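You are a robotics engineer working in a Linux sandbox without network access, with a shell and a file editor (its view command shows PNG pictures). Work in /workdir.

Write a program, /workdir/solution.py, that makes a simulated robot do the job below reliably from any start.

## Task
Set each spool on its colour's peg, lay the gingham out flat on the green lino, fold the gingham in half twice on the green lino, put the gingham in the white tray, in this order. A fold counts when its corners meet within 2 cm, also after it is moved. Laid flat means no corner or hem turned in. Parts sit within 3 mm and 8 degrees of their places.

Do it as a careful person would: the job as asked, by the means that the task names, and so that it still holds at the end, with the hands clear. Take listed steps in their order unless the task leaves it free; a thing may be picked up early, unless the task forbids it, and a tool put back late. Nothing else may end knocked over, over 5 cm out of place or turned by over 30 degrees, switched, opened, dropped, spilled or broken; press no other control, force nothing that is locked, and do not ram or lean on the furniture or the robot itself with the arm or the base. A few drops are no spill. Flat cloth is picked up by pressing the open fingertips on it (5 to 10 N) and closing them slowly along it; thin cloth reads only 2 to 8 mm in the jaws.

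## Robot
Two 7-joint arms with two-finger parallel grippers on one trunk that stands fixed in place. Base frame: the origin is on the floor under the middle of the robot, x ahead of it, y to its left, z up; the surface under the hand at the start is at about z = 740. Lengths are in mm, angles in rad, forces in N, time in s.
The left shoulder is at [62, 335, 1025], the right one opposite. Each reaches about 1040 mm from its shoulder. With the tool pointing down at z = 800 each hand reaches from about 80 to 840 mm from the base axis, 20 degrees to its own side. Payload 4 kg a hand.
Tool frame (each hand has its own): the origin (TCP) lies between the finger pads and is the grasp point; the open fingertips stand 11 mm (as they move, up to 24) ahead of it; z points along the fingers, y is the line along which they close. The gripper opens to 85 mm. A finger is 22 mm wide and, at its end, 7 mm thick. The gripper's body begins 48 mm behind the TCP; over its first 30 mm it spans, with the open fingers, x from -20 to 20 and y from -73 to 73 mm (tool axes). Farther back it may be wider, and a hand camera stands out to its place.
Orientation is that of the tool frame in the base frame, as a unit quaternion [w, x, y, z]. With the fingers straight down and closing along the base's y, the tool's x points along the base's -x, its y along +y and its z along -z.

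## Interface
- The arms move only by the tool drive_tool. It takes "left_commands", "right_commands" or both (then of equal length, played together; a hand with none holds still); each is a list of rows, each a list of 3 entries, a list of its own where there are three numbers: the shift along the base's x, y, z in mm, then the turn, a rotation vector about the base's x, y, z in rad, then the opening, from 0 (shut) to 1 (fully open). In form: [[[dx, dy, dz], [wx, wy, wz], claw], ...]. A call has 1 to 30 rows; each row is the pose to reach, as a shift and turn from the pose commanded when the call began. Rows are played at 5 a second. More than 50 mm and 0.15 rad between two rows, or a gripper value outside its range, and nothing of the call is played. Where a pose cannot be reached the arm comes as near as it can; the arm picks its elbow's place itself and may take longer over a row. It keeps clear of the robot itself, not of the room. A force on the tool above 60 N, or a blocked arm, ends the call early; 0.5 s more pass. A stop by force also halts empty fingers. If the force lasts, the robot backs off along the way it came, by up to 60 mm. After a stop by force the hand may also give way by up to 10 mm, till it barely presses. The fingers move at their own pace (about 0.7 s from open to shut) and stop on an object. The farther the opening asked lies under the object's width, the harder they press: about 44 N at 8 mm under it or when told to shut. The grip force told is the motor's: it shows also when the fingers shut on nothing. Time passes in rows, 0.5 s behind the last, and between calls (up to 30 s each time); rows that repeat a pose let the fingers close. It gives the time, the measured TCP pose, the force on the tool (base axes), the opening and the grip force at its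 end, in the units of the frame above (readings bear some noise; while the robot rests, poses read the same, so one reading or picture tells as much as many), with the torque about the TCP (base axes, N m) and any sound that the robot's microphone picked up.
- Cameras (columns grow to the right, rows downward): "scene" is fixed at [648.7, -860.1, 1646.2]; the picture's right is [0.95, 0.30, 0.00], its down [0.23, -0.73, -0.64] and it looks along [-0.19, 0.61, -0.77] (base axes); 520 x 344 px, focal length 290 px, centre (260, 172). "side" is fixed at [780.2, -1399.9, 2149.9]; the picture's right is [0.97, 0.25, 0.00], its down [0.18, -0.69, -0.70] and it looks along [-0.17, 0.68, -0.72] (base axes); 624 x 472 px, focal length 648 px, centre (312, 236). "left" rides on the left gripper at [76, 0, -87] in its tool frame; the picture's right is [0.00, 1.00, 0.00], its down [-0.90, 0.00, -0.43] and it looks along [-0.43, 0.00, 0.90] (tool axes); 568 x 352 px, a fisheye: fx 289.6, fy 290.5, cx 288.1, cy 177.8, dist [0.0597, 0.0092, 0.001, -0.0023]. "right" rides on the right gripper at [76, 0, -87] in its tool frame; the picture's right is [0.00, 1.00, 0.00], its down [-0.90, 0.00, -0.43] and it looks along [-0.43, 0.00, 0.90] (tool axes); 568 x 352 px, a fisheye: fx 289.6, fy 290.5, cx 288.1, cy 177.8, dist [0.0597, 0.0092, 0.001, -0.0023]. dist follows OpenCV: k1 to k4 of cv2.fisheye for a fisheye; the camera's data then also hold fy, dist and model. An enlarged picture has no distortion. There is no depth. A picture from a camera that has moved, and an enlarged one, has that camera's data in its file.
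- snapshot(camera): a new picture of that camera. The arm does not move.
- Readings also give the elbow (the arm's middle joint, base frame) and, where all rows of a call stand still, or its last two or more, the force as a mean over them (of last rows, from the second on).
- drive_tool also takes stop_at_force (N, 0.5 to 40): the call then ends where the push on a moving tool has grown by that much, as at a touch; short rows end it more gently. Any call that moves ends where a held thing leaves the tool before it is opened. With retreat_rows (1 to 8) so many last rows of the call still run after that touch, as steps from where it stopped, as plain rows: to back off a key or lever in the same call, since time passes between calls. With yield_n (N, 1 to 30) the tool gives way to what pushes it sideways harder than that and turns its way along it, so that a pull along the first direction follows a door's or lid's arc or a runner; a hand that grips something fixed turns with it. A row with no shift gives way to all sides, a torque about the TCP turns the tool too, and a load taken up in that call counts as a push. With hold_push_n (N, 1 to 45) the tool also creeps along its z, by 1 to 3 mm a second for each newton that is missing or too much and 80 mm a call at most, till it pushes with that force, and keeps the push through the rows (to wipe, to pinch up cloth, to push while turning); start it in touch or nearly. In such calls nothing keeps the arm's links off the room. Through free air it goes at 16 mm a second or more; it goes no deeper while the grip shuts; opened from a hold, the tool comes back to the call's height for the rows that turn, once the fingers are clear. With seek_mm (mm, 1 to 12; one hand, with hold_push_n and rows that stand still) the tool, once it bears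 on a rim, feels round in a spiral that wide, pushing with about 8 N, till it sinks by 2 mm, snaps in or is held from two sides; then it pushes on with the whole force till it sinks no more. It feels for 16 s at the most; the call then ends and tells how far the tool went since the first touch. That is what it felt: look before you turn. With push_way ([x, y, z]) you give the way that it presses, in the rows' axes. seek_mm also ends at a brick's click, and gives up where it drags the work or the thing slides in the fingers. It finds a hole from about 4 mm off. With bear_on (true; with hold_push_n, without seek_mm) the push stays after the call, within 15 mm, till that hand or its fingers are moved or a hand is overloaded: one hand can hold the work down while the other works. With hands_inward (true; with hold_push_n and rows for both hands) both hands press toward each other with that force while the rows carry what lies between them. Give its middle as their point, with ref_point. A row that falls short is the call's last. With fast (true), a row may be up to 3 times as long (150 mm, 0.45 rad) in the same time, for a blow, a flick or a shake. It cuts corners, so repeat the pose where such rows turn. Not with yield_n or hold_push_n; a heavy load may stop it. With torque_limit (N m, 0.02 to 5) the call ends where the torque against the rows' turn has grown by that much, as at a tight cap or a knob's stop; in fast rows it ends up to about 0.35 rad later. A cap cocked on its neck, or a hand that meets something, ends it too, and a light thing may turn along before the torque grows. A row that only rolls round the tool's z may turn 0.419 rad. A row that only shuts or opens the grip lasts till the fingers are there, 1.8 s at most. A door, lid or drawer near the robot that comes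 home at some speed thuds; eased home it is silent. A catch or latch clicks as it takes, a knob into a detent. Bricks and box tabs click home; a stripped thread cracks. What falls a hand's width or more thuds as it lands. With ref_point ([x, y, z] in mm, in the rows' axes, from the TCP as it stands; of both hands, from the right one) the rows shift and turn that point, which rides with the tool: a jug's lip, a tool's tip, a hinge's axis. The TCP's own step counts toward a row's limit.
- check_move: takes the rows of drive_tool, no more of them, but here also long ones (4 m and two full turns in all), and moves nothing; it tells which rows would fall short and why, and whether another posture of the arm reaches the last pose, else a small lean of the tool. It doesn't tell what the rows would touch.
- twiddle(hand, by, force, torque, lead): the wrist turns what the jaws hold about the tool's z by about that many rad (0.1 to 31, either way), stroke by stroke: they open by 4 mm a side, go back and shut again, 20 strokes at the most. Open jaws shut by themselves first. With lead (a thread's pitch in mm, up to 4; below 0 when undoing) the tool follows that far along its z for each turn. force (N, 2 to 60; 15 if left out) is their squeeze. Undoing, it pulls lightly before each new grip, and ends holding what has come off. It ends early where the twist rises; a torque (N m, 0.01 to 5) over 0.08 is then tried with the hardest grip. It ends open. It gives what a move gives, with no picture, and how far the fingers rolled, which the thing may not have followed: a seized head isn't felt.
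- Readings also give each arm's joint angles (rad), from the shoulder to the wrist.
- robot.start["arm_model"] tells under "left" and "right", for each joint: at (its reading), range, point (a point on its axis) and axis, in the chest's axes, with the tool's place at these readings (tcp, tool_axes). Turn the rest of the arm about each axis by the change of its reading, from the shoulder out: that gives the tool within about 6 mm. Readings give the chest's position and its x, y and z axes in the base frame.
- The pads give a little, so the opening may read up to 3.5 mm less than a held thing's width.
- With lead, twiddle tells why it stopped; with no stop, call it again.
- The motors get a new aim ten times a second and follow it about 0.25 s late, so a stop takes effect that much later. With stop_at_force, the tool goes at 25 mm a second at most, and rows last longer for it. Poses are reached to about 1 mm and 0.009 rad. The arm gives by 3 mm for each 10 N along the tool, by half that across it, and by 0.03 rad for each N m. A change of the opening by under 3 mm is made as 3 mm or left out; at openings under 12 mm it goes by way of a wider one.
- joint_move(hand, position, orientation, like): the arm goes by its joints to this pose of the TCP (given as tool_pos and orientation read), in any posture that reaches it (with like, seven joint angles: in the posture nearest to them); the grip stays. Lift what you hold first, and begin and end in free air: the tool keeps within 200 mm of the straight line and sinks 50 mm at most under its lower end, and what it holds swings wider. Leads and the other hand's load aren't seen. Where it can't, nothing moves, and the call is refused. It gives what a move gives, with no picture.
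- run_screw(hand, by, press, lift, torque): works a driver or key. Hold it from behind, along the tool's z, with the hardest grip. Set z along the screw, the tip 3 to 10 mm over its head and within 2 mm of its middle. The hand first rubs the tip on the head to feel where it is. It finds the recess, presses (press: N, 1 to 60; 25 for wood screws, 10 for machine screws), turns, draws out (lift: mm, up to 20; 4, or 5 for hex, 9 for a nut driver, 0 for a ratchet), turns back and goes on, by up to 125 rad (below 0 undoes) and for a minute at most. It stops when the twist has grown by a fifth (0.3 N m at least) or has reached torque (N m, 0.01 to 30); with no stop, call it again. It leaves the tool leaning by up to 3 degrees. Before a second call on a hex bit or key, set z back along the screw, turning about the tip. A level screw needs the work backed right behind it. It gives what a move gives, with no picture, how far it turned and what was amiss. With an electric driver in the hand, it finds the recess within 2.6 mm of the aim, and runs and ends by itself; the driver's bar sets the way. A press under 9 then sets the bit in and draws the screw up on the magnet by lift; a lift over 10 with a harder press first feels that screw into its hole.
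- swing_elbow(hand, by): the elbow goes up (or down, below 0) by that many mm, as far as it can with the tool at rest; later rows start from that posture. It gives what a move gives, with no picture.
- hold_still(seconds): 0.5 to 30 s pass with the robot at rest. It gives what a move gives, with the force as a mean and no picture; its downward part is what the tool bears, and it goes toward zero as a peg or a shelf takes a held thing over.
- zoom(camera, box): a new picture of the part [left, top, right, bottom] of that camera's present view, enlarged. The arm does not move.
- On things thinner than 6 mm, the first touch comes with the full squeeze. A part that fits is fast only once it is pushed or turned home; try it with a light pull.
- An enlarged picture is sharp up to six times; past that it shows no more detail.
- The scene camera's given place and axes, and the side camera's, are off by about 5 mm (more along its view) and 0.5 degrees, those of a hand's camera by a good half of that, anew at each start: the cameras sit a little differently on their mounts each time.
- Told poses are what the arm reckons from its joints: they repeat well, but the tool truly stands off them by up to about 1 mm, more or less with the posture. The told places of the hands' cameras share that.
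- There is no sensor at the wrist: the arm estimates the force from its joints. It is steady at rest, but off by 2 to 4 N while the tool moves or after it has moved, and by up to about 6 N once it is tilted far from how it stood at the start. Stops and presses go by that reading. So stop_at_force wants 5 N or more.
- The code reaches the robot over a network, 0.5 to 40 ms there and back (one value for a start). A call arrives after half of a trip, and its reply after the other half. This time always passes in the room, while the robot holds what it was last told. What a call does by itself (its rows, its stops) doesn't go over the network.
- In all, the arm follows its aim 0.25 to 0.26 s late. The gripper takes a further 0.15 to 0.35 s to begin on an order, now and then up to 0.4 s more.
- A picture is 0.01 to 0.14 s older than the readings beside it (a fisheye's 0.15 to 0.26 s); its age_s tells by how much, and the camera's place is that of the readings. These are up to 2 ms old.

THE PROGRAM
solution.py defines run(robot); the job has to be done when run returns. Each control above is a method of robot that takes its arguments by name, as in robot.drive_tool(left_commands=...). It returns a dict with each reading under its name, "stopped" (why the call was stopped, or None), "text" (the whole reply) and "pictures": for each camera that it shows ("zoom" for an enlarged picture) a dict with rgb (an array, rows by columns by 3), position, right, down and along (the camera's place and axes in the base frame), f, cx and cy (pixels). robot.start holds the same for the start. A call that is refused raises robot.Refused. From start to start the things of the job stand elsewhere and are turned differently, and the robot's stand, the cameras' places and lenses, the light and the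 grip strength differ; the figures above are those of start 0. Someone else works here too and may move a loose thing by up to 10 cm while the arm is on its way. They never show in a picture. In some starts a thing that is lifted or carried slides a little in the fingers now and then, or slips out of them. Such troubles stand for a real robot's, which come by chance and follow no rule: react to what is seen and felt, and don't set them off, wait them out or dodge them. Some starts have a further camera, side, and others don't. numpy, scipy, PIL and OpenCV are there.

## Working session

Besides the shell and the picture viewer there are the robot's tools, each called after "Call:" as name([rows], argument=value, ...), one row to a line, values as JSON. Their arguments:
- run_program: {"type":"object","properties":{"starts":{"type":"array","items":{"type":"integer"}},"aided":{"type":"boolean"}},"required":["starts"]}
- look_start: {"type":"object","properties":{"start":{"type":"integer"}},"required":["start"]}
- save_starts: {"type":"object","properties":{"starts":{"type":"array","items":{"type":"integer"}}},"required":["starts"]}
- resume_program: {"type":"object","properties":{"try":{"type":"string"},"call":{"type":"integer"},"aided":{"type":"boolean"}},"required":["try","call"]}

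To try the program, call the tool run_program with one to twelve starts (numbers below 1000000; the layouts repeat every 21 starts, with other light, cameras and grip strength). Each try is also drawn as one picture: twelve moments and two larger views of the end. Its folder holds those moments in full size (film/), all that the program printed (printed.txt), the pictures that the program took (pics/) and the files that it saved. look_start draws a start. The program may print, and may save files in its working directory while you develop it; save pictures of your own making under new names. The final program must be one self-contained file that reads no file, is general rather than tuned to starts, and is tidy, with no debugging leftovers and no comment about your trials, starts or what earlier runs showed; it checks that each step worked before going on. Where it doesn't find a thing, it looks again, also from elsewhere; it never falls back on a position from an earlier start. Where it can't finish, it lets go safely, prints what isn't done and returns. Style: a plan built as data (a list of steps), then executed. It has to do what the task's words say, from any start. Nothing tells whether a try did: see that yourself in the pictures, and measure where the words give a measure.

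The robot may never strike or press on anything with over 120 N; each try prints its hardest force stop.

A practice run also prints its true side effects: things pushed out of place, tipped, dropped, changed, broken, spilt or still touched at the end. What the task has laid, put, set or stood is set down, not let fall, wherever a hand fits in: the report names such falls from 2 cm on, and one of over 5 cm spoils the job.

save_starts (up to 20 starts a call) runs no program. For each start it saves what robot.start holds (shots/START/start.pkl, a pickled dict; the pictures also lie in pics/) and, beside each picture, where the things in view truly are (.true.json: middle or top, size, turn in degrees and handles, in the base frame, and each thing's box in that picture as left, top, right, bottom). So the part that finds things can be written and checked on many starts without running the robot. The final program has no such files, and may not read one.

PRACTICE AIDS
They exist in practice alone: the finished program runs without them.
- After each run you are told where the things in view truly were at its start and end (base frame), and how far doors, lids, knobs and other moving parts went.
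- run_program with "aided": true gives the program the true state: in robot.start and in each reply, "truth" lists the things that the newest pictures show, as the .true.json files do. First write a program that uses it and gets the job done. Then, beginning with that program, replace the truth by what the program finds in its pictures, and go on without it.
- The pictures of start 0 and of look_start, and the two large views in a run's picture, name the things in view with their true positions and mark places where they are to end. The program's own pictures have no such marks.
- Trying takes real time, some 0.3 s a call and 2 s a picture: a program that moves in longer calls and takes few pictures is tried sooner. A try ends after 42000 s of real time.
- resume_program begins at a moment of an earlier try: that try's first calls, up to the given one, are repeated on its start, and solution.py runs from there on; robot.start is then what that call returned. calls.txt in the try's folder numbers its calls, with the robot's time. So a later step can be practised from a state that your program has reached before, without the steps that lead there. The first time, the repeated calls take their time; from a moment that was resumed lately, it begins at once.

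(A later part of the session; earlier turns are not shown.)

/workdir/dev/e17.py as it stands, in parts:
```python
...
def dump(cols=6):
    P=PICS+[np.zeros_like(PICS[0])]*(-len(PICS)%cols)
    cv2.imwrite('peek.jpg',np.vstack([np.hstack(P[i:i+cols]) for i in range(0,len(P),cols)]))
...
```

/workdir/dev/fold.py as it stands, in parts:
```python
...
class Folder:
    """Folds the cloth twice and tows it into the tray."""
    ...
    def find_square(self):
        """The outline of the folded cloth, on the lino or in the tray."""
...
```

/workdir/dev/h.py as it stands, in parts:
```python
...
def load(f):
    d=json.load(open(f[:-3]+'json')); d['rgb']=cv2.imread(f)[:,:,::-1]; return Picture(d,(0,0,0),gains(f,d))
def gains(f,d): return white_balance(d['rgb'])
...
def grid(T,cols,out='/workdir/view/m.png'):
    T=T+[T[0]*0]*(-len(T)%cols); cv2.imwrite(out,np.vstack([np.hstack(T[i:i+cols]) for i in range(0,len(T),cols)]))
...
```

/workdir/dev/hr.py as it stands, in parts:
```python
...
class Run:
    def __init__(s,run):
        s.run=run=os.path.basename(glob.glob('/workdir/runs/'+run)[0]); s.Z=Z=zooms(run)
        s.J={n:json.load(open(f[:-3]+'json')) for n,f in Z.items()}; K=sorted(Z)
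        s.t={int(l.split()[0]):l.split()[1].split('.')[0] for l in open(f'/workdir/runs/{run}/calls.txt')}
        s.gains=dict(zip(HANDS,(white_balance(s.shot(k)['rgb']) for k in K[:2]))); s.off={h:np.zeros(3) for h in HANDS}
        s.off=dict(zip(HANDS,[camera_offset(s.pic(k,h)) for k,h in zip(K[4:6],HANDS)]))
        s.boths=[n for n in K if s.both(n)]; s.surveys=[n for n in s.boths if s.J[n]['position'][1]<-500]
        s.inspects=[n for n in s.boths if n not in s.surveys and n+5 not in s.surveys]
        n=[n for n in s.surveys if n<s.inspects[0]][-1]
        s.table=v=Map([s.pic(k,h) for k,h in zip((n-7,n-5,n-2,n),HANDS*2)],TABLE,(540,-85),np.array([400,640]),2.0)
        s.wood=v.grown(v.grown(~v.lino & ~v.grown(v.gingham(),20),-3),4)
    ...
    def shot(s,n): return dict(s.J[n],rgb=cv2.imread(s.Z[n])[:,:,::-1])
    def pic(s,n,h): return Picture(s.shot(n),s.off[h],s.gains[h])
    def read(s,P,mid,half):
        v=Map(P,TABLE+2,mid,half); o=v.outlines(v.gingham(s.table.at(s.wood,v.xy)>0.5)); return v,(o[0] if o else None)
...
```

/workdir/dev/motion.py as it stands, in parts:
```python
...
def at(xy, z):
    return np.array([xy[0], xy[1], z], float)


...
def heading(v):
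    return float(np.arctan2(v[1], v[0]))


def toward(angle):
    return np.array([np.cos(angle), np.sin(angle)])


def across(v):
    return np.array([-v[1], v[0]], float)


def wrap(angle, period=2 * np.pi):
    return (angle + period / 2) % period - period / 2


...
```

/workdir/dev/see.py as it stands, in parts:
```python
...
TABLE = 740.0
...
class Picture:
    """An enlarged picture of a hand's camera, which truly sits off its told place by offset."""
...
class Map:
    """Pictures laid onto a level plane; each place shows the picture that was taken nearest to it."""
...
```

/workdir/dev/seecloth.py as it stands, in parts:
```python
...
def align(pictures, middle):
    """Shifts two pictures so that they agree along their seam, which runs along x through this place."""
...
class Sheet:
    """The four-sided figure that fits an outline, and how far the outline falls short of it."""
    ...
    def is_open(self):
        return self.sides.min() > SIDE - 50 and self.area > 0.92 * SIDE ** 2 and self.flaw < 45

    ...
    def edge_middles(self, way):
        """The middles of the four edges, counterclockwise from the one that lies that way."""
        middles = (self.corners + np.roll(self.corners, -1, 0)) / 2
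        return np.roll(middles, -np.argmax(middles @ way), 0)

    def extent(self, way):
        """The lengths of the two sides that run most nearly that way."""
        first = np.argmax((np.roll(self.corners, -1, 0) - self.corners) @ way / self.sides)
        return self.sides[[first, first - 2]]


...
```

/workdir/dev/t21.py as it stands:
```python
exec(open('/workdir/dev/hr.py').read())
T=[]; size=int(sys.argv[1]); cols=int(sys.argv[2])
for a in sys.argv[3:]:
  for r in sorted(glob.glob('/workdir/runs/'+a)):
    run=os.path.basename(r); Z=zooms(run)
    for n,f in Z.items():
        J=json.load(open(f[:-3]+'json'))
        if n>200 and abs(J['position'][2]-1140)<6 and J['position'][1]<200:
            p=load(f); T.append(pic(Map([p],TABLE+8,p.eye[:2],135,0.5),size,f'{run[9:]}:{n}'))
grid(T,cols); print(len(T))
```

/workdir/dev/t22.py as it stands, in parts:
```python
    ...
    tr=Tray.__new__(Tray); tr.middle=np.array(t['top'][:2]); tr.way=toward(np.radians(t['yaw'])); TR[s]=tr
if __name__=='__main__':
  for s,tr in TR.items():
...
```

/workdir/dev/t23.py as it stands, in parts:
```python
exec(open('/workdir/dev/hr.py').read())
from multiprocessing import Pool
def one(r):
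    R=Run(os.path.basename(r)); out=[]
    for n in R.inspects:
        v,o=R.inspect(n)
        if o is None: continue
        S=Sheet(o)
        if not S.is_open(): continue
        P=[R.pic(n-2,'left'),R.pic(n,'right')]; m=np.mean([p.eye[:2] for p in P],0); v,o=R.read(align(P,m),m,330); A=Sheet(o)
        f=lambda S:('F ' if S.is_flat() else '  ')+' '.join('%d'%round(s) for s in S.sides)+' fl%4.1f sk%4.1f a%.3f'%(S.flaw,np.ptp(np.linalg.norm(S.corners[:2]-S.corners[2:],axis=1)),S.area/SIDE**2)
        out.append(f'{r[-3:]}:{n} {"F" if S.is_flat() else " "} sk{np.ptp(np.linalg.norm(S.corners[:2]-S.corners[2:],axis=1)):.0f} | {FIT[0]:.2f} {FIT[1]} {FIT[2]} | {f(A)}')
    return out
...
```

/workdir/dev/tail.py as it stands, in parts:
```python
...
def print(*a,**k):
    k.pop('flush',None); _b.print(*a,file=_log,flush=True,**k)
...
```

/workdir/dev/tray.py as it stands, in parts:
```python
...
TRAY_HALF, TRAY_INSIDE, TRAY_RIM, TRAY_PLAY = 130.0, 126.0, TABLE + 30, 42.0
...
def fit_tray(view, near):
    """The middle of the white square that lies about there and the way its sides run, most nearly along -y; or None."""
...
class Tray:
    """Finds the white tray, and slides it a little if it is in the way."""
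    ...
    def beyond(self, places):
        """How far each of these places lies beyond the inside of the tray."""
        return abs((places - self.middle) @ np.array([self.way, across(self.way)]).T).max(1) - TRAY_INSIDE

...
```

Call:
run_program(starts=[252,254,255,256,258,259,260,261,262,264,266,270])

```text
start 252: the program ran to its end; ended at 834 s after 469 calls; force stops 0; side effects: none; picture: runs/246_start252/film.png
truly, at the start (base frame, mm): red linen spool middle [565.0, 176.0, 769.0], turned 163.0 degrees; green linen spool middle [574.0, 238.0, 769.0], turned -177.0 degrees; blue linen spool middle [334.0, 231.0, 769.0], turned -153.0 degrees; yellow linen spool middle [383.0, 207.0, 769.0], turned -90.0 degrees; black linen spool middle [503.0, 207.0, 769.0], turned -90.0 degrees; gingham middle [723.0, 247.0, 761.0], its own corners [[741.0, 226.0, 743.0], [740.0, 115.0, 752.0], [776.0, 162.0, 754.0], [647.0, 346.0, 741.0]], 26% lying open; green lino top [540.0, -85.0, 740.0], turned -90.0 degrees; fabric tray top [432.0, -390.0, 744.0], turned -80.0 degrees; thread stand middle [443.0, 295.0, 772.0], turned -90.0 degrees; thread board middle [443.0, 255.0, 744.0], turned -90.0 degrees; white tray middle [432.0, -390.0, 755.0], turned -80.0 degrees
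truly, at the end (base frame, mm): red linen spool middle [322.0, 294.0, 787.0], turned 178.0 degrees; green linen spool middle [381.0, 294.0, 787.0], turned -103.0 degrees; blue linen spool middle [441.0, 294.0, 787.0], turned -93.0 degrees; yellow linen spool middle [502.0, 294.0, 787.0], turned -62.0 degrees; black linen spool middle [561.0, 294.0, 787.0], turned -74.0 degrees; gingham middle [431.0, -412.0, 750.0], its own corners [[513.0, -326.0, 753.0], [506.0, -322.0, 748.0], [517.0, -318.0, 746.0], [514.0, -323.0, 745.0]], 26% lying open; green lino top [540.0, -85.0, 740.0], turned -90.0 degrees; fabric tray top [437.0, -415.0, 744.0], turned -80.0 degrees; white tray middle [437.0, -415.0, 755.0], turned -80.0 degrees; thread stand middle [442.0, 294.0, 772.0], turned -90.0 degrees; wing nut middle [577.0, -620.0, 751.0], turned -10.0 degrees; thread board middle [443.0, 255.0, 744.0], turned -90.0 degrees; black collar middle [545.0, -665.0, 746.0], turned -90.0 degrees; wing nut middle [642.0, -620.0, 751.0], turned 7.0 degrees; black collar middle [610.0, -665.0, 746.0], turned -90.0 degrees; red journal middle [615.0, -745.0, 801.0], turned -180.0 degrees
gingham: the fingers missed the cloth; looking again
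the job is done

start 254: the program ran to its end; ended at 892 s after 520 calls; force stops 0; side effects: none; picture: runs/246_start254/film.png
truly, at the start (base frame, mm): red linen spool middle [493.0, 257.0, 769.0], turned -90.0 degrees; green linen spool middle [660.0, 212.0, 765.0], turned 92.0 degrees; blue linen spool middle [345.0, 234.0, 769.0], turned 107.0 degrees; yellow linen spool middle [433.0, 257.0, 769.0], turned -90.0 degrees; black linen spool middle [553.0, 257.0, 769.0], turned -90.0 degrees; gingham middle [795.0, 300.0, 761.0], its own corners [[812.0, 270.0, 744.0], [830.0, 175.0, 754.0], [834.0, 196.0, 776.0], [727.0, 405.0, 741.0]], 24% lying open; green lino top [590.0, -35.0, 740.0], turned -90.0 degrees; fabric tray top [474.0, -397.0, 744.0], turned -83.0 degrees; thread stand middle [493.0, 345.0, 772.0], turned -90.0 degrees; thread board middle [493.0, 305.0, 744.0], turned -90.0 degrees
truly, at the end (base frame, mm): red linen spool middle [373.0, 346.0, 787.0], turned -67.0 degrees; green linen spool middle [433.0, 346.0, 787.0], turned 121.0 degrees; blue linen spool middle [492.0, 346.0, 787.0], turned 113.0 degrees; yellow linen spool middle [554.0, 346.0, 787.0], turned -176.0 degrees; black linen spool middle [612.0, 346.0, 787.0], turned -67.0 degrees; gingham middle [458.0, -392.0, 749.0], its own corners [[543.0, -301.0, 750.0], [549.0, -326.0, 750.0], [541.0, -299.0, 745.0], [544.0, -300.0, 746.0]], 25% lying open; green lino top [590.0, -35.0, 740.0], turned -90.0 degrees; fabric tray top [474.0, -397.0, 744.0], turned -83.0 degrees; white tray middle [474.0, -397.0, 755.0], turned -83.0 degrees; thread stand middle [493.0, 346.0, 772.0], turned -90.0 degrees; thread board middle [493.0, 305.0, 744.0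], turned -90.0 degrees; black collar middle [595.0, -615.0, 746.0], turned -90.0 degrees; wing nut middle [627.0, -570.0, 751.0], turned -10.0 degrees; red journal middle [665.0, -695.0, 801.0], turned -180.0 degrees; black collar middle [660.0, -615.0, 746.0], turned -90.0 degrees; wing nut middle [692.0, -570.0, 751.0], turned 7.0 degrees
spools: the fingers missed the spool; looking again
could not make sure of the first fold: the corners do not meet
the job is done

start 255: the program ran to its end; ended at 1262 s after 679 calls; force stops 0; side effects: none; picture: runs/246_start255/film.png
truly, at the start (base frame, mm): red linen spool middle [467.0, 180.0, 769.0], turned -33.0 degrees; green linen spool middle [593.0, 149.0, 769.0], turned 59.0 degrees; blue linen spool middle [528.0, 172.0, 769.0], turned -179.0 degrees; yellow linen spool middle [383.0, 157.0, 769.0], turned -90.0 degrees; black linen spool middle [509.0, 128.0, 769.0], turned 93.0 degrees; gingham middle [745.0, 200.0, 761.0], its own corners [[762.0, 170.0, 744.0], [780.0, 75.0, 754.0], [784.0, 96.0, 776.0], [677.0, 305.0, 741.0]], 24% lying open; green lino top [540.0, -135.0, 740.0], turned -90.0 degrees; fabric tray top [403.0, -512.0, 744.0], turned -93.0 degrees; thread stand middle [443.0, 245.0, 772.0], turned -90.0 degrees; thread board middle [443.0, 205.0, 744.0], turned -90.0 degrees
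truly, at the end (base frame, mm): red linen spool middle [320.0, 245.0, 787.0], turned 22.0 degrees; green linen spool middle [380.0, 245.0, 787.0], turned 74.0 degrees; blue linen spool middle [441.0, 245.0, 787.0], turned -89.0 degrees; yellow linen spool middle [500.0, 245.0, 787.0], turned -70.0 degrees; black linen spool middle [560.0, 245.0, 787.0], turned 121.0 degrees; gingham middle [402.0, -509.0, 748.0], its own corners [[485.0, -422.0, 751.0], [488.0, -425.0, 751.0], [496.0, -425.0, 745.0], [498.0, -424.0, 746.0]], 26% lying open; green lino top [540.0, -135.0, 740.0], turned -90.0 degrees; fabric tray top [403.0, -512.0, 744.0], turned -93.0 degrees; white tray middle [403.0, -512.0, 755.0], turned -93.0 degrees; thread stand middle [441.0, 245.0, 772.0], turned -90.0 degrees; wing nut middle [577.0, -670.0, 751.0], turned -10.0 degrees; black collar middle [545.0, -715.0, 746.0], turned -90.0 degrees; thread board middle [443.0, 205.0, 744.0], turned -90.0 degrees; yellow painting t-shirt middle [716.0, -460.0, 775.0], its own corners (two of the hem, then the upper outer ends) [[797.0, -464.0, 742.0], [721.0, -483.0, 741.0], [700.0, -361.0, 741.0], [777.0, -533.0, 743.0]], the middle of its top edge [625.0, -407.0, 742.0], 17% lying open; wing nut middle [642.0, -670.0, 751.0], turned 7.0 degrees
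gingham: the fingers missed the cloth; looking again
gingham: the fingers missed the cloth; looking again
gingham: the fingers missed the cloth; looking again
gingham: the fingers missed the cloth; looking again
could not make sure that it lies folded in the tray: the corners do not meet
gingham: no second corner is free; looking again
the job is done

start 256: the program ran to its end; ended at 921 s after 520 calls; force stops 0; side effects: none; picture: runs/246_start256/film.png
truly, at the start (base frame, mm): red linen spool middle [379.0, 232.0, 769.0], turned 12.0 degrees; green linen spool middle [465.0, 138.0, 754.0], turned -167.0 degrees; blue linen spool middle [530.0, 192.0, 769.0], turned -165.0 degrees; yellow linen spool middle [333.0, 207.0, 769.0], turned -90.0 degrees; black linen spool middle [240.0, 157.0, 764.0], turned 125.0 degrees; gingham middle [675.0, 193.0, 767.0], its own corners [[686.0, 162.0, 742.0], [698.0, 64.0, 761.0], [712.0, 88.0, 771.0], [596.0, 295.0, 743.0]], 16% lying open; green lino top [490.0, -85.0, 740.0], turned -90.0 degrees; fabric tray top [360.0, -432.0, 744.0], turned -98.0 degrees; thread stand middle [393.0, 295.0, 772.0], turned -90.0 degrees; thread board middle [393.0, 255.0, 744.0], turned -90.0 degrees
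truly, at the end (base frame, mm): red linen spool middle [278.0, 294.0, 787.0], turned -23.0 degrees; green linen spool middle [338.0, 294.0, 787.0], turned -113.0 degrees; blue linen spool middle [398.0, 294.0, 787.0], turned -158.0 degrees; yellow linen spool middle [457.0, 294.0, 787.0], turned -111.0 degrees; black linen spool middle [517.0, 294.0, 787.0], turned -157.0 degrees; gingham middle [464.0, -32.0, 744.0], its own corners [[561.0, 49.0, 742.0], [555.0, 45.0, 745.0], [560.0, 41.0, 744.0], [555.0, 50.0, 741.0]], 26% lying open; green lino top [490.0, -85.0, 740.0], turned -90.0 degrees; fabric tray top [360.0, -432.0, 744.0], turned -98.0 degrees; white tray middle [360.0, -432.0, 755.0], turned -98.0 degrees; thread stand middle [397.0, 294.0, 772.0], turned -90.0 degrees; wing nut middle [527.0, -620.0, 751.0], turned -10.0 degrees; black collar middle [495.0, -665.0, 746.0], turned -90.0 degrees; thread board middle [393.0, 255.0, 744.0], turned -90.0 degrees; wing nut middle [592.0, -620.0, 751.0], turned 7.0 degrees; yellow painting t-shirt middle [666.0, -410.0, 775.0], its own corners (two of the hem, then the upper outer ends) [[747.0, -414.0, 742.0], [671.0, -433.0, 741.0], [650.0, -311.0, 741.0], [727.0, -483.0, 743.0]], the middle of its top edge [574.0, -357.0, 742.0], 17% lying open; black collar middle [560.0, -665.0, 746.0], turned -90.0 degrees
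spools: stopped in row 16 (left hand): the held thing left the tool; the commanded pose is now the measured one; looking again
could not put the gingham in the tray: the cloth is not in the fingers
could not put the gingham in the tray: the cloth is not in the fingers
could not put the gingham in the tray: the cloth is not in the fingers
could not put the gingham in the tray: the cloth is not in the fingers
could not put the gingham in the tray: the cloth is not in the fingers
could not put the gingham in the tray: the cloth is not in the fingers
could not put the gingham in the tray: the cloth is not in the fingers
could not put the gingham in the tray: the cloth is not in the fingers
not done: make sure of the second fold; put the gingham in the tray; make sure that it lies folded in the tray; make sure that the spools are still on their pegs; take the hands clear

start 258: the program ran to its end; ended at 1090 s after 588 calls; force stops 0; side effects: none; picture: runs/246_start258/film.png
truly, at the start (base frame, mm): red linen spool middle [443.0, 207.0, 769.0], turned -90.0 degrees; green linen spool middle [596.0, 129.0, 754.0], turned 179.0 degrees; blue linen spool middle [323.0, 207.0, 769.0], turned -90.0 degrees; yellow linen spool middle [374.0, 236.0, 769.0], turned 98.0 degrees; black linen spool middle [503.0, 207.0, 769.0], turned -90.0 degrees; gingham middle [729.0, 203.0, 760.0], its own corners [[753.0, 173.0, 741.0], [737.0, 76.0, 755.0], [762.0, 111.0, 757.0], [608.0, 318.0, 742.0]], 27% lying open; green lino top [540.0, -85.0, 740.0], turned -90.0 degrees; fabric tray top [441.0, -406.0, 744.0], turned -84.0 degrees; thread stand middle [443.0, 295.0, 772.0], turned -90.0 degrees; thread board middle [443.0, 255.0, 744.0],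 turned -90.0 degrees
truly, at the end (base frame, mm): red linen spool middle [320.0, 294.0, 787.0], turned -66.0 degrees; green linen spool middle [379.0, 295.0, 787.0], turned -23.0 degrees; blue linen spool middle [439.0, 294.0, 787.0], turned -112.0 degrees; yellow linen spool middle [500.0, 294.0, 787.0], turned -172.0 degrees; black linen spool middle [559.0, 294.0, 787.0], turned -2.0 degrees; gingham middle [431.0, -409.0, 749.0], its own corners [[501.0, -318.0, 754.0], [504.0, -317.0, 756.0], [511.0, -312.0, 745.0], [514.0, -314.0, 745.0]], 26% lying open; green lino top [540.0, -85.0, 740.0], turned -90.0 degrees; fabric tray top [441.0, -406.0, 744.0], turned -84.0 degrees; white tray middle [441.0, -406.0, 755.0], turned -84.0 degrees; thread stand middle [440.0, 295.0, 772.0], turned -90.0 degrees; wing nut middle [577.0, -620.0, 751.0], turned -10.0 degrees; thread board middle [443.0, 255.0, 744.0], turned -90.0 degrees; black collar middle [545.0, -665.0, 746.0], turned -90.0 degrees; wing nut middle [642.0, -620.0, 751.0], turned 7.0 degrees; black collar middle [610.0, -665.0, 746.0], turned -90.0 degrees; red journal middle [615.0, -745.0, 801.0], turned -180.0 degrees
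spools: the fingers missed the spool; looking again
could not make sure that it lies folded in the tray: the corners do not meet
the job is done

start 259: the program ran to its end; ended at 717 s after 407 calls; force stops 0; side effects: none; picture: runs/246_start259/film.png
truly, at the start (base frame, mm): red linen spool middle [436.0, 149.0, 769.0], turned -4.0 degrees; green linen spool middle [572.0, 89.0, 754.0], turned 7.0 degrees; blue linen spool middle [299.0, 155.0, 769.0], turned -113.0 degrees; yellow linen spool middle [358.0, 141.0, 769.0], turned 163.0 degrees; black linen spool middle [503.0, 157.0, 769.0], turned -90.0 degrees; gingham middle [727.0, 222.0, 763.0], its own corners [[744.0, 183.0, 750.0], [766.0, 82.0, 760.0], [809.0, 230.0, 760.0], [624.0, 319.0, 741.0]], 20% lying open; green lino top [540.0, -135.0, 740.0], turned -90.0 degrees; fabric tray top [437.0, -395.0, 744.0], turned -93.0 degrees; thread stand middle [443.0, 245.0, 772.0], turned -90.0 degrees; thread board middle [443.0, 205.0, 744.0], turned -90.0 degrees; white tray middle [437.0, -395.0, 755.0], turned -93.0 degrees
truly, at the end (base frame, mm): red linen spool middle [325.0, 244.0, 787.0], turned 11.0 degrees; green linen spool middle [385.0, 244.0, 787.0], turned -157.0 degrees; blue linen spool middle [446.0, 244.0, 787.0], turned -82.0 degrees; yellow linen spool middle [505.0, 243.0, 787.0], turned -157.0 degrees; black linen spool middle [565.0, 244.0, 787.0], turned -11.0 degrees; gingham middle [427.0, -431.0, 748.0], its own corners [[515.0, -339.0, 747.0], [506.0, -342.0, 751.0], [509.0, -344.0, 751.0], [513.0, -341.0, 745.0]], 26% lying open; green lino top [540.0, -135.0, 740.0], turned -90.0 degrees; fabric tray top [435.0, -436.0, 744.0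], turned -93.0 degrees; white tray middle [435.0, -436.0, 755.0], turned -93.0 degrees; thread stand middle [445.0, 244.0, 772.0], turned -90.0 degrees; wing nut middle [577.0, -670.0, 751.0], turned -10.0 degrees; black collar middle [545.0, -715.0, 746.0], turned -90.0 degrees; thread board middle [443.0, 205.0, 744.0], turned -90.0 degrees; yellow painting t-shirt middle [716.0, -460.0, 775.0], its own corners (two of the hem, then the upper outer ends) [[797.0, -465.0, 742.0], [721.0, -483.0, 741.0], [700.0, -362.0, 741.0], [777.0, -533.0, 743.0]], the middle of its top edge [624.0, -407.0, 742.0], 17% lying open; wing nut middle [642.0, -670.0, 751.0], turned 7.0 degrees
spools: the fingers missed the spool; looking again
the job is done

start 260: the program ran to its end; ended at 1320 s after 667 calls; force stops 0; side effects: none; picture: runs/246_start260/film.png
truly, at the start (base frame, mm): red linen spool middle [493.0, 207.0, 769.0], turned -90.0 degrees; green linen spool middle [641.0, 231.0, 769.0], turned -14.0 degrees; blue linen spool middle [373.0, 207.0, 769.0], turned -90.0 degrees; yellow linen spool middle [433.0, 207.0, 769.0], turned -90.0 degrees; black linen spool middle [553.0, 207.0, 769.0], turned -90.0 degrees; gingham middle [778.0, 235.0, 759.0], its own corners [[781.0, 200.0, 742.0], [794.0, 108.0, 756.0], [798.0, 100.0, 763.0], [672.0, 289.0, 741.0]], 27% lying open; green lino top [590.0, -85.0, 740.0], turned -90.0 degrees; fabric tray top [476.0, -430.0, 744.0], turned -73.0 degrees; thread stand middle [493.0, 295.0, 772.0], turned -90.0 degrees; thread board middle [493.0, 255.0, 744.0], turned -90.0 degrees
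truly, at the end (base frame, mm): red linen spool middle [370.0, 297.0, 787.0], turned -66.0 degrees; green linen spool middle [430.0, 298.0, 787.0], turned 21.0 degrees; blue linen spool middle [490.0, 297.0, 787.0], turned -69.0 degrees; yellow linen spool middle [550.0, 296.0, 787.0], turned -66.0 degrees; black linen spool middle [611.0, 296.0, 787.0], turned -69.0 degrees; gingham middle [593.0, -12.0, 747.0], its own corners [[552.0, 22.0, 741.0], [677.0, -221.0, 741.0], [371.0, -31.0, 741.0], [569.0, 122.0, 743.0]], 61% lying open; green lino top [590.0, -85.0, 740.0], turned -90.0 degrees; fabric tray top [476.0, -430.0, 744.0], turned -73.0 degrees; white tray middle [476.0, -430.0, 755.0], turned -73.0 degrees; thread stand middle [490.0, 297.0, 772.0], turned -90.0 degrees; thread board middle [493.0, 255.0, 744.0], turned -90.0 degrees; wing nut middle [627.0, -620.0, 751.0], turned -10.0 degrees; black collar middle [595.0, -665.0, 746.0], turned -90.0 degrees
gingham: no second corner is free; looking again
could not make sure that it lies folded in the tray: the corners do not meet
could not lay the gingham out flat: the gingham does not lie flat
not done: lay the gingham out flat; fold the gingham in half; make sure of the first fold; fold it in half again; make sure of the second fold; put the gingham in the tray; make sure that it lies folded in the tray; make sure that the spools are still on their pegs; take the hands clear

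start 261: the program ran to its end; ended at 1314 s after 700 calls; force stops 0; side effects: none; picture: runs/246_start261/film.png
truly, at the start (base frame, mm): red linen spool middle [447.0, 190.0, 769.0], turned 72.0 degrees; green linen spool middle [593.0, 197.0, 769.0], turned 20.0 degrees; blue linen spool middle [356.0, 139.0, 754.0], turned 2.0 degrees; yellow linen spool middle [374.0, 224.0, 769.0], turned -147.0 degrees; black linen spool middle [513.0, 202.0, 769.0], turned -173.0 degrees; gingham middle [730.0, 224.0, 760.0], its own corners [[737.0, 207.0, 741.0], [744.0, 97.0, 750.0], [775.0, 126.0, 746.0], [611.0, 340.0, 741.0]], 28% lying open; green lino top [540.0, -85.0, 740.0], turned -90.0 degrees; fabric tray top [415.0, -396.0, 744.0], turned -81.0 degrees; thread stand middle [443.0, 295.0, 772.0], turned -90.0 degrees; thread board middle [443.0, 255.0, 744.0], turned -90.0 degrees; white tray middle [415.0, -396.0, 755.0], turned -81.0 degrees
truly, at the end (base frame, mm): red linen spool middle [322.0, 295.0, 787.0], turned 87.0 degrees; green linen spool middle [382.0, 295.0, 787.0], turned 6.0 degrees; blue linen spool middle [442.0, 295.0, 787.0], turned 68.0 degrees; yellow linen spool middle [503.0, 295.0, 787.0], turned -58.0 degrees; black linen spool middle [562.0, 296.0, 787.0], turned -157.0 degrees; gingham middle [531.0, -49.0, 742.0], its own corners [[713.0, -230.0, 743.0], [717.0, 122.0, 741.0], [345.0, 130.0, 741.0], [343.0, -224.0, 741.0]], 98% lying open; green lino top [540.0, -85.0, 740.0], turned -90.0 degrees; fabric tray top [419.0, -416.0, 744.0], turned -81.0 degrees; white tray middle [419.0, -416.0, 755.0], turned -81.0 degrees; thread stand middle [442.0, 295.0, 772.0], turned -90.0 degrees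; wing nut middle [577.0, -620.0, 751.0], turned -10.0 degrees; thread board middle [443.0, 255.0, 744.0], turned -90.0 degrees; black collar middle [545.0, -665.0, 746.0], turned -90.0 degrees; wing nut middle [642.0, -620.0, 751.0], turned 7.0 degrees; black collar middle [610.0, -665.0, 746.0], turned -90.0 degrees; red journal middle [615.0, -745.0, 801.0], turned -180.0 degrees
could not make sure that it lies folded in the tray: the corners do not meet
gingham: no second corner is free; looking again
could not make sure that it lies folded in the tray: the gingham lies on or against the tray's rim
could not lay the gingham out flat: the gingham does not lie flat
not done: lay the gingham out flat; fold the gingham in half; make sure of the first fold; fold it in half again; make sure of the second fold; put the gingham in the tray; make sure that it lies folded in the tray; make sure that the spools are still on their pegs; take the hands clear

start 262: the program ran to its end; ended at 893 s after 477 calls; force stops 0; side effects: none; picture: runs/246_start262/film.png
truly, at the start (base frame, mm): red linen spool middle [477.0, 268.0, 769.0], turned 51.0 degrees; green linen spool middle [578.0, 189.0, 754.0], turned 9.0 degrees; blue linen spool middle [296.0, 190.0, 754.0], turned 176.0 degrees; yellow linen spool middle [313.0, 276.0, 769.0], turned -134.0 degrees; black linen spool middle [377.0, 278.0, 769.0], turned -43.0 degrees; gingham middle [722.0, 283.0, 765.0], its own corners [[723.0, 250.0, 741.0], [759.0, 156.0, 760.0], [760.0, 192.0, 775.0], [651.0, 353.0, 741.0]], 16% lying open; green lino top [540.0, -35.0, 740.0], turned -90.0 degrees; fabric tray top [446.0, -301.0, 744.0], turned -107.0 degrees; thread stand middle [443.0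, 345.0, 772.0], turned -90.0 degrees; thread board middle [443.0, 305.0, 744.0], turned -90.0 degrees; white tray middle [446.0, -301.0, 755.0], turned -107.0 degrees
truly, at the end (base frame, mm): red linen spool middle [321.0, 345.0, 787.0], turned 126.0 degrees; green linen spool middle [381.0, 344.0, 787.0], turned 112.0 degrees; blue linen spool middle [441.0, 344.0, 787.0], turned -68.0 degrees; yellow linen spool middle [501.0, 344.0, 787.0], turned -110.0 degrees; black linen spool middle [561.0, 344.0, 787.0], turned -133.0 degrees; gingham middle [426.0, -346.0, 748.0], its own corners [[529.0, -273.0, 746.0], [523.0, -273.0, 749.0], [524.0, -276.0, 751.0], [525.0, -276.0, 745.0]], 26% lying open; green lino top [540.0, -35.0, 740.0], turned -90.0 degrees; fabric tray top [434.0, -341.0, 744.0], turned -107.0 degrees; thread stand middle [441.0, 344.0, 772.0], turned -90.0 degrees; white tray middle [434.0, -341.0, 755.0], turned -107.0 degrees; thread board middle [443.0, 305.0, 744.0], turned -90.0 degrees; wing nut middle [577.0, -570.0, 751.0], turned -10.0 degrees; black collar middle [545.0, -615.0, 746.0], turned -90.0 degrees; red journal middle [615.0, -695.0, 801.0], turned -180.0 degrees; black collar middle [610.0, -615.0, 746.0], turned -90.0 degrees; wing nut middle [642.0, -570.0, 751.0], turned 7.0 degrees
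spools: stopped in row 10 (left hand): the held thing left the tool; the commanded pose is now the measured one; looking again
the job is done

start 264: the program ran to its end; ended at 842 s after 463 calls; force stops 0; side effects: none; picture: runs/246_start264/film.png
truly, at the start (base frame, mm): red linen spool middle [289.0, 272.0, 769.0], turned -164.0 degrees; green linen spool middle [583.0, 262.0, 769.0], turned 124.0 degrees; blue linen spool middle [392.0, 263.0, 769.0], turned 9.0 degrees; yellow linen spool middle [326.0, 187.0, 754.0], turned 172.0 degrees; black linen spool middle [503.0, 257.0, 769.0], turned -90.0 degrees; gingham middle [745.0, 300.0, 761.0], its own corners [[762.0, 270.0, 744.0], [780.0, 175.0, 754.0], [784.0, 196.0, 776.0], [677.0, 405.0, 741.0]], 24% lying open; green lino top [540.0, -35.0, 740.0], turned -90.0 degrees; fabric tray top [441.0, -362.0, 744.0], turned -72.0 degrees; thread stand middle [443.0, 345.0, 772.0], turned -90.0 degrees; thread board middle [443.0, 305.0, 744.0], turned -90.0 degrees; white tray middle [441.0, -362.0, 755.0], turned -72.0 degrees
truly, at the end (base frame, mm): red linen spool middle [323.0, 346.0, 787.0], turned -67.0 degrees; green linen spool middle [383.0, 346.0, 787.0], turned 123.0 degrees; blue linen spool middle [444.0, 346.0, 787.0], turned 24.0 degrees; yellow linen spool middle [503.0, 347.0, 787.0], turned -24.0 degrees; black linen spool middle [563.0, 347.0, 787.0], turned -66.0 degrees; gingham middle [444.0, -393.0, 748.0], its own corners [[528.0, -299.0, 753.0], [522.0, -296.0, 747.0], [519.0, -296.0, 747.0], [515.0, -297.0, 745.0]], 26% lying open; green lino top [540.0, -35.0, 740.0], turned -90.0 degrees; fabric tray top [449.0, -389.0, 744.0],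 turned -72.0 degrees; white tray middle [449.0, -389.0, 755.0], turned -72.0 degrees; thread stand middle [443.0, 346.0, 772.0], turned -90.0 degrees; thread board middle [443.0, 305.0, 744.0], turned -90.0 degrees; wing nut middle [577.0, -570.0, 751.0], turned -10.0 degrees; black collar middle [545.0, -615.0, 746.0], turned -90.0 degrees; red journal middle [615.0, -695.0, 801.0], turned -180.0 degrees; black collar middle [610.0, -615.0, 746.0], turned -90.0 degrees; wing nut middle [642.0, -570.0, 751.0], turned 7.0 degrees
the job is done

start 266: the program ran to its end; ended at 710 s after 411 calls; force stops 0; side effects: none; picture: runs/246_start266/film.png
truly, at the start (base frame, mm): red linen spool middle [457.0, 280.0, 769.0], turned -133.0 degrees; green linen spool middle [543.0, 191.0, 754.0], turned 16.0 degrees; blue linen spool middle [325.0, 193.0, 754.0], turned 174.0 degrees; yellow linen spool middle [333.0, 286.0, 769.0], turned 170.0 degrees; black linen spool middle [429.0, 189.0, 754.0], turned -7.0 degrees; gingham middle [685.0, 274.0, 760.0], its own corners [[697.0, 251.0, 741.0], [717.0, 158.0, 771.0], [721.0, 161.0, 768.0], [580.0, 404.0, 741.0]], 28% lying open; green lino top [490.0, -35.0, 740.0], turned -90.0 degrees; fabric tray top [392.0, -366.0, 744.0], turned -77.0 degrees; thread stand middle [393.0, 345.0, 772.0], turned -90.0 degrees; thread board middle [393.0, 305.0, 744.0], turned -90.0 degrees
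truly, at the end (base frame, mm): red linen spool middle [275.0, 346.0, 787.0], turned 137.0 degrees; green linen spool middle [335.0, 347.0, 787.0], turned 113.0 degrees; blue linen spool middle [395.0, 347.0, 787.0], turned -112.0 degrees; yellow linen spool middle [454.0, 348.0, 787.0], turned 79.0 degrees; black linen spool middle [515.0, 348.0, 787.0], turned -157.0 degrees; gingham middle [376.0, -375.0, 749.0], its own corners [[454.0, -280.0, 750.0], [457.0, -284.0, 750.0], [457.0, -285.0, 745.0], [460.0, -288.0, 746.0]], 24% lying open; green lino top [490.0, -35.0, 740.0], turned -90.0 degrees; fabric tray top [392.0, -366.0, 744.0], turned -77.0 degrees; thread stand middle [395.0, 347.0, 772.0], turned -90.0 degrees; white tray middle [392.0, -366.0, 755.0], turned -77.0 degrees; wing nut middle [527.0, -570.0, 751.0], turned -10.0 degrees; black collar middle [495.0, -615.0, 746.0], turned -90.0 degrees; thread board middle [393.0, 305.0, 744.0], turned -90.0 degrees; red journal middle [565.0, -695.0, 801.0], turned -180.0 degrees; wing nut middle [592.0, -570.0, 751.0], turned 7.0 degrees; black collar middle [560.0, -615.0, 746.0], turned -90.0 degrees
the job is done

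start 270: the program ran to its end; ended at 949 s after 532 calls; force stops 0; side effects: none; picture: runs/246_start270/film.png
truly, at the start (base frame, mm): red linen spool middle [397.0, 169.0, 769.0], turned 23.0 degrees; green linen spool middle [566.0, 161.0, 761.0], turned -68.0 degrees; blue linen spool middle [245.0, 150.0, 769.0], turned 123.0 degrees; yellow linen spool middle [333.0, 157.0, 769.0], turned -90.0 degrees; black linen spool middle [502.0, 175.0, 769.0], turned 176.0 degrees; gingham middle [695.0, 200.0, 761.0], its own corners [[712.0, 170.0, 744.0], [730.0, 75.0, 754.0], [734.0, 96.0, 776.0], [627.0, 305.0, 741.0]], 24% lying open; green lino top [490.0, -135.0, 740.0], turned -90.0 degrees; fabric tray top [385.0, -453.0, 744.0], turned -99.0 degrees; thread stand middle [393.0, 245.0, 772.0], turned -90.0 degrees; thread board middle [393.0, 205.0, 744.0], turned -90.0 degrees; white tray middle [385.0, -453.0, 755.0], turned -99.0 degrees
truly, at the end (base frame, mm): red linen spool middle [275.0, 246.0, 787.0], turned 98.0 degrees; green linen spool middle [334.0, 247.0, 787.0], turned -67.0 degrees; blue linen spool middle [395.0, 246.0, 787.0], turned 168.0 degrees; yellow linen spool middle [454.0, 246.0, 787.0], turned -66.0 degrees; black linen spool middle [515.0, 247.0, 787.0], turned -123.0 degrees; gingham middle [374.0, -449.0, 748.0], its own corners [[468.0, -363.0, 746.0], [464.0, -363.0, 745.0], [460.0, -366.0, 753.0], [457.0, -362.0, 749.0]], 26% lying open; green lino top [490.0, -135.0, 740.0], turned -90.0 degrees; fabric tray top [385.0, -453.0, 744.0], turned -99.0 degrees; white tray middle [385.0, -453.0, 755.0], turned -99.0 degrees; thread stand middle [395.0, 246.0, 772.0], turned -90.0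 degrees; wing nut middle [527.0, -670.0, 751.0], turned -10.0 degrees; yellow painting t-shirt middle [666.0, -460.0, 775.0], its own corners (two of the hem, then the upper outer ends) [[747.0, -464.0, 742.0], [671.0, -483.0, 741.0], [650.0, -361.0, 741.0], [727.0, -533.0, 743.0]], the middle of its top edge [575.0, -407.0, 742.0], 17% lying open; black collar middle [495.0, -715.0, 746.0], turned -90.0 degrees; wing nut middle [592.0, -670.0, 751.0], turned 7.0 degrees; thread board middle [393.0, 205.0, 744.0], turned -90.0 degrees; black collar middle [560.0, -715.0, 746.0], turned -90.0 degrees
gingham: the fingers missed the cloth; looking again
gingham: the fingers missed the cloth; looking again
the job is done
```

```bash
cd /workdir; python3 dev/t21.py 300 6 '246_start25[458]' '246_start26[01]'
```

```text
16
```

View /workdir/view/m.png

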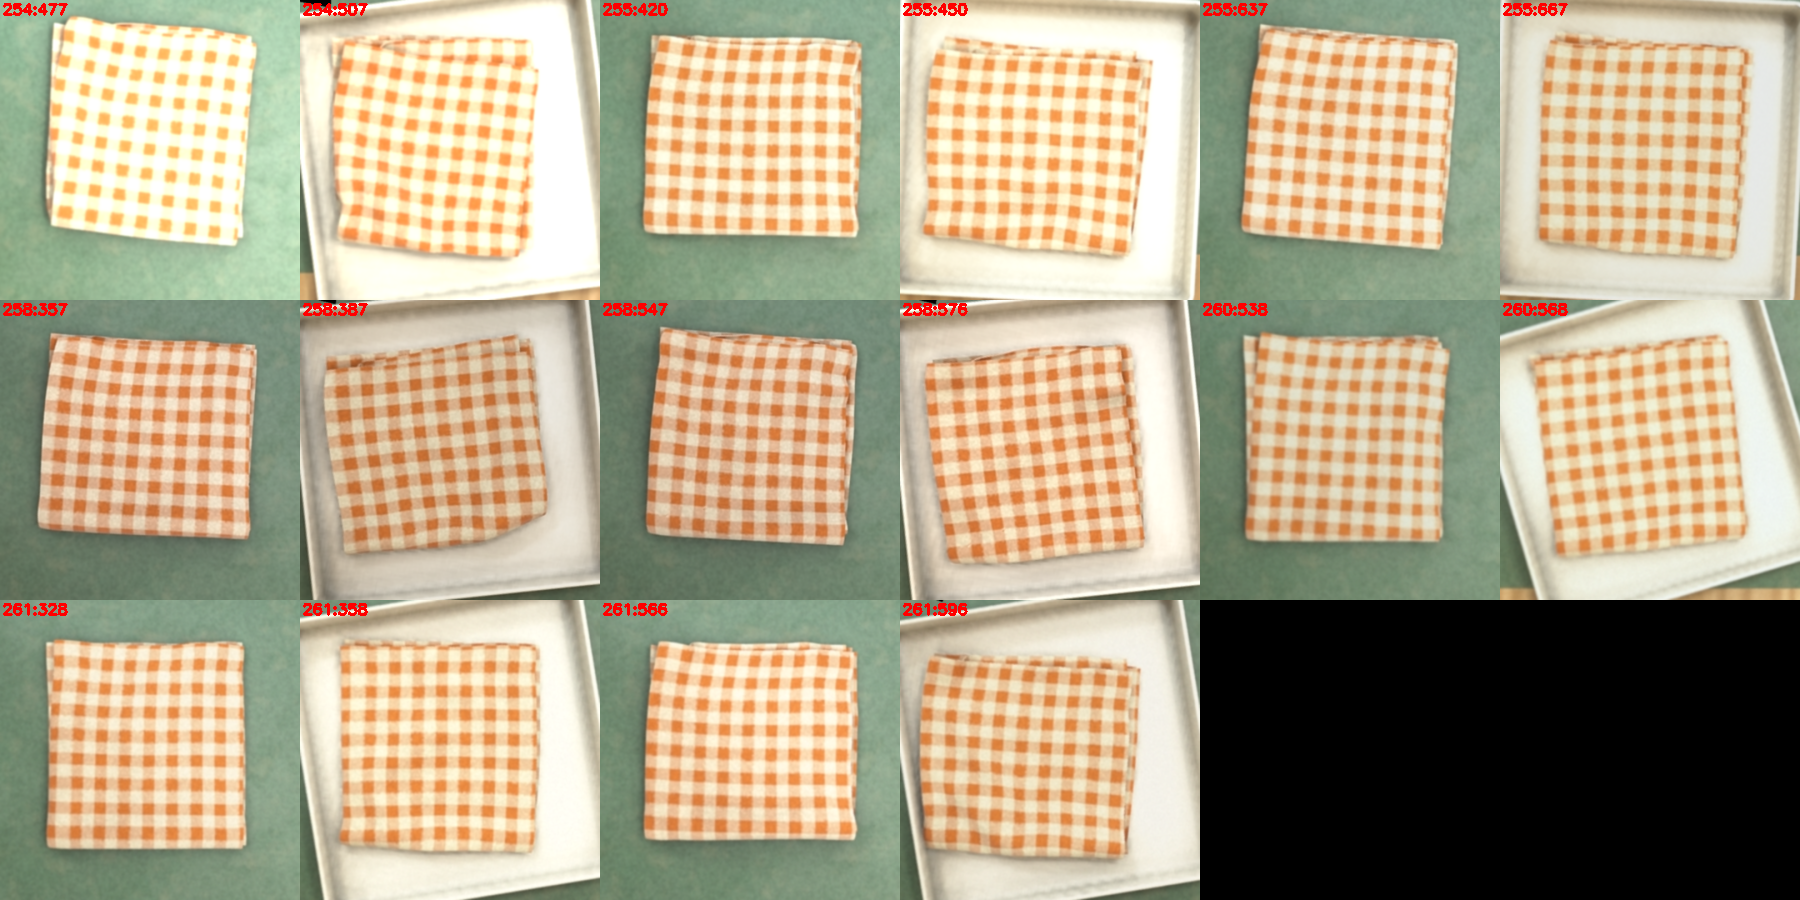

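```bash
cd /workdir && cat > dev/t24.py <<'E'
# offline check_square on tidy runs
exec(open('/workdir/dev/hr.py').read())
from multiprocessing import Pool
from types import SimpleNamespace as NS
import pickle
def top(*a): pass
def cases(r):
    R=Run(os.path.basename(r)); out=[]
    for n in R.Z:
        J=R.J[n]
        if n>200 and abs(J['position'][2]-1140)<6 and J['position'][1]<200 and n-3 in R.J and abs(R.J[n-3]['position'][2]-1170)<6:
            p,q=R.pic(n,'right'),R.pic(n-3,'right'); m,w=fit_tray(Map([q],TRAY_RIM,q.eye[:2],290),q.eye[:2])
            for k in R.inspects[::-1]:
                if k>n: continue
                P=[R.pic(k-2,'left'),R.pic(k,'right')]; mid=np.mean([a.eye[:2] for a in P],0); S=Sheet(R.read(align(P,mid),mid,330)[1])
                if S.is_open(): break
            half=np.array([S.extent(way).mean()/2 for way in np.eye(2)])
            v=Map([p],TABLE+6,p.eye[:2],230)
            out.append((f'{r[-3:]}:{n}',(R.shot(n),R.off['right'],R.gains['right']),m,w,half,R.table.at(R.wood,v.xy)))
    return out
def get(g):
    f='/workdir/dev/sq_%s.pkl'%g
    if not os.path.exists(f):
        with Pool(6) as p: pickle.dump(sum(p.map(cases,sorted(glob.glob('/workdir/runs/%s_*'%g))),[]),open(f,'wb'))
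    return pickle.load(open(f,'rb'))
def check(c):
    tag,sh,m,w,half,wood=c; p=Picture(*sh); T=Tray.__new__(Tray); T.middle,T.way=m,w
    F=Folder(NS(bench=NS(look=lambda *a,**k:p,table=NS(at=lambda *a:wood)),arms=None,wood=None),T); F.near=p.eye[:2]
    o=F.find_square(); S=Sheet(o); fa=toward(-np.pi/2)
    ex=np.array([S.extent(way) for way in (across(fa),fa)])-half[:,None]
    return tag,p,o,S,ex,T
if __name__=='__main__':
    I=[]
    for g in sys.argv[1].split(','):
      for c in get(g):
        tag,p,o,S,ex,T=check(c); b=T.beyond(S.corners).max()
        if b>60 and len(sys.argv)<4: continue
        bad=abs(ex).max()>16 or ex.mean(1).max()>12 or S.flaw>12 or 6<b<60
        print(tag,'u',ex[0].round(),'v',ex[1].round(),'flaw %.1f beyond %.0f'%(S.flaw,b),'off',((S.middle-T.middle)@np.array([across(T.way),T.way]).T).round(),'turn %.0f'%np.degrees(wrap(heading(np.diff(S.edge_middles(T.way)[::2],axis=0)[0])-heading(T.way),np.pi/2)),'tray %.0f'%(np.degrees(heading(T.way))+90),'BAD'*int(bad))
        if bad or tag in sys.argv[2]: I.append(pic(Map([p],TABLE+6,p.eye[:2],170,0.5),330,tag,[o,S.corners]))
    grid(I,5)
E
python3 dev/t24.py 245,246 254:507 2>&1 | grep -v Warn
```

```text
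232:372 u [-0.  6.] v [3. 4.] flaw 7.4 beyond -16 off [-0. -0.] turn 9 tray -10 
236:707 u [1. 2.] v [  9. -10.] flaw 17.8 beyond -19 off [-6. -3.] turn 4 tray 2 BAD
236:1006 u [1. 4.] v [13. 11.] flaw 5.4 beyond -21 off [-5.  0.] turn -2 tray 2 
239:345 u [1. 3.] v [ 8. -1.] flaw 8.0 beyond -19 off [-12.  -4.] turn -3 tray 17 
242:450 u [1. 7.] v [8. 4.] flaw 9.9 beyond -18 off [ 1. -8.] turn 6 tray -2 
243:392 u [3. 9.] v [4. 1.] flaw 7.4 beyond -17 off [-9. -0.] turn -6 tray 18 
244:403 u [2. 5.] v [2. 3.] flaw 6.0 beyond -23 off [ 1. -3.] turn -3 tray 5 
245:430 u [-3.  6.] v [ 8. -4.] flaw 21.3 beyond -19 off [-3. -1.] turn -8 tray 13 BAD
245:728 u [4. 9.] v [6. 4.] flaw 8.0 beyond -20 off [-4. -8.] turn 0 tray 18 
246:1156 u [0. 6.] v [2. 4.] flaw 6.1 beyond -16 off [-8.  1.] turn 3 tray 0 
247:939 u [5. 3.] v [ 1. 17.] flaw 9.5 beyond -21 off [0. 0.] turn -4 tray -1 BAD
250:456 u [3. 9.] v [-2. 16.] flaw 10.6 beyond -15 off [-9. -3.] turn 4 tray -4 
251:512 u [3. 4.] v [3. 4.] flaw 6.7 beyond -14 off [-2. -3.] turn 11 tray -4 
252:457 u [-0.  7.] v [ 7. -1.] flaw 9.7 beyond -11 off [-9. -3.] turn -8 tray 11 
254:507 u [-2. 11.] v [10. 10.] flaw 13.3 beyond -0 off [-18.  -7.] turn -8 tray 7 BAD
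255:450 u [ 3. 14.] v [6. 8.] flaw 12.9 beyond -14 off [-13.   2.] turn -2 tray -3 BAD
255:667 u [ 2. 10.] v [5. 5.] flaw 10.1 beyond -26 off [-4. -0.] turn -0 tray -3 
258:387 u [1. 7.] v [ 8. -1.] flaw 12.4 beyond -15 off [-13.  -2.] turn 1 tray 6 BAD
258:576 u [ 3. 13.] v [2. 1.] flaw 8.1 beyond -17 off [-13.   6.] turn -0 tray 6 
259:395 u [2. 7.] v [4. 2.] flaw 8.9 beyond -7 off [-11.  -1.] turn 6 tray -3 
260:568 u [ 1. 11.] v [26. -1.] flaw 11.6 beyond 12 off [-9. -9.] turn -9 tray 17 BAD
261:358 u [ 2. 10.] v [27.  4.] flaw 11.4 beyond 11 off [-13.  -8.] turn -9 tray 9 BAD
261:596 u [ 1. 13.] v [2. 6.] flaw 9.0 beyond 8 off [-23.   3.] turn -12 tray 9 BAD
262:464 u [2. 7.] v [2. 6.] flaw 6.9 beyond -5 off [-7. 11.] turn 11 tray -17 
264:450 u [ 1. 11.] v [8. 2.] flaw 8.7 beyond -7 off [-10.   4.] turn -12 tray 18 
266:398 u [3. 6.] v [-11.   4.] flaw 9.3 beyond -1 off [-21.   5.] turn -11 tray 13 
270:520 u [0. 9.] v [6. 4.] flaw 10.0 beyond -5 off [-16.   0.] turn 7 tray -9 
```

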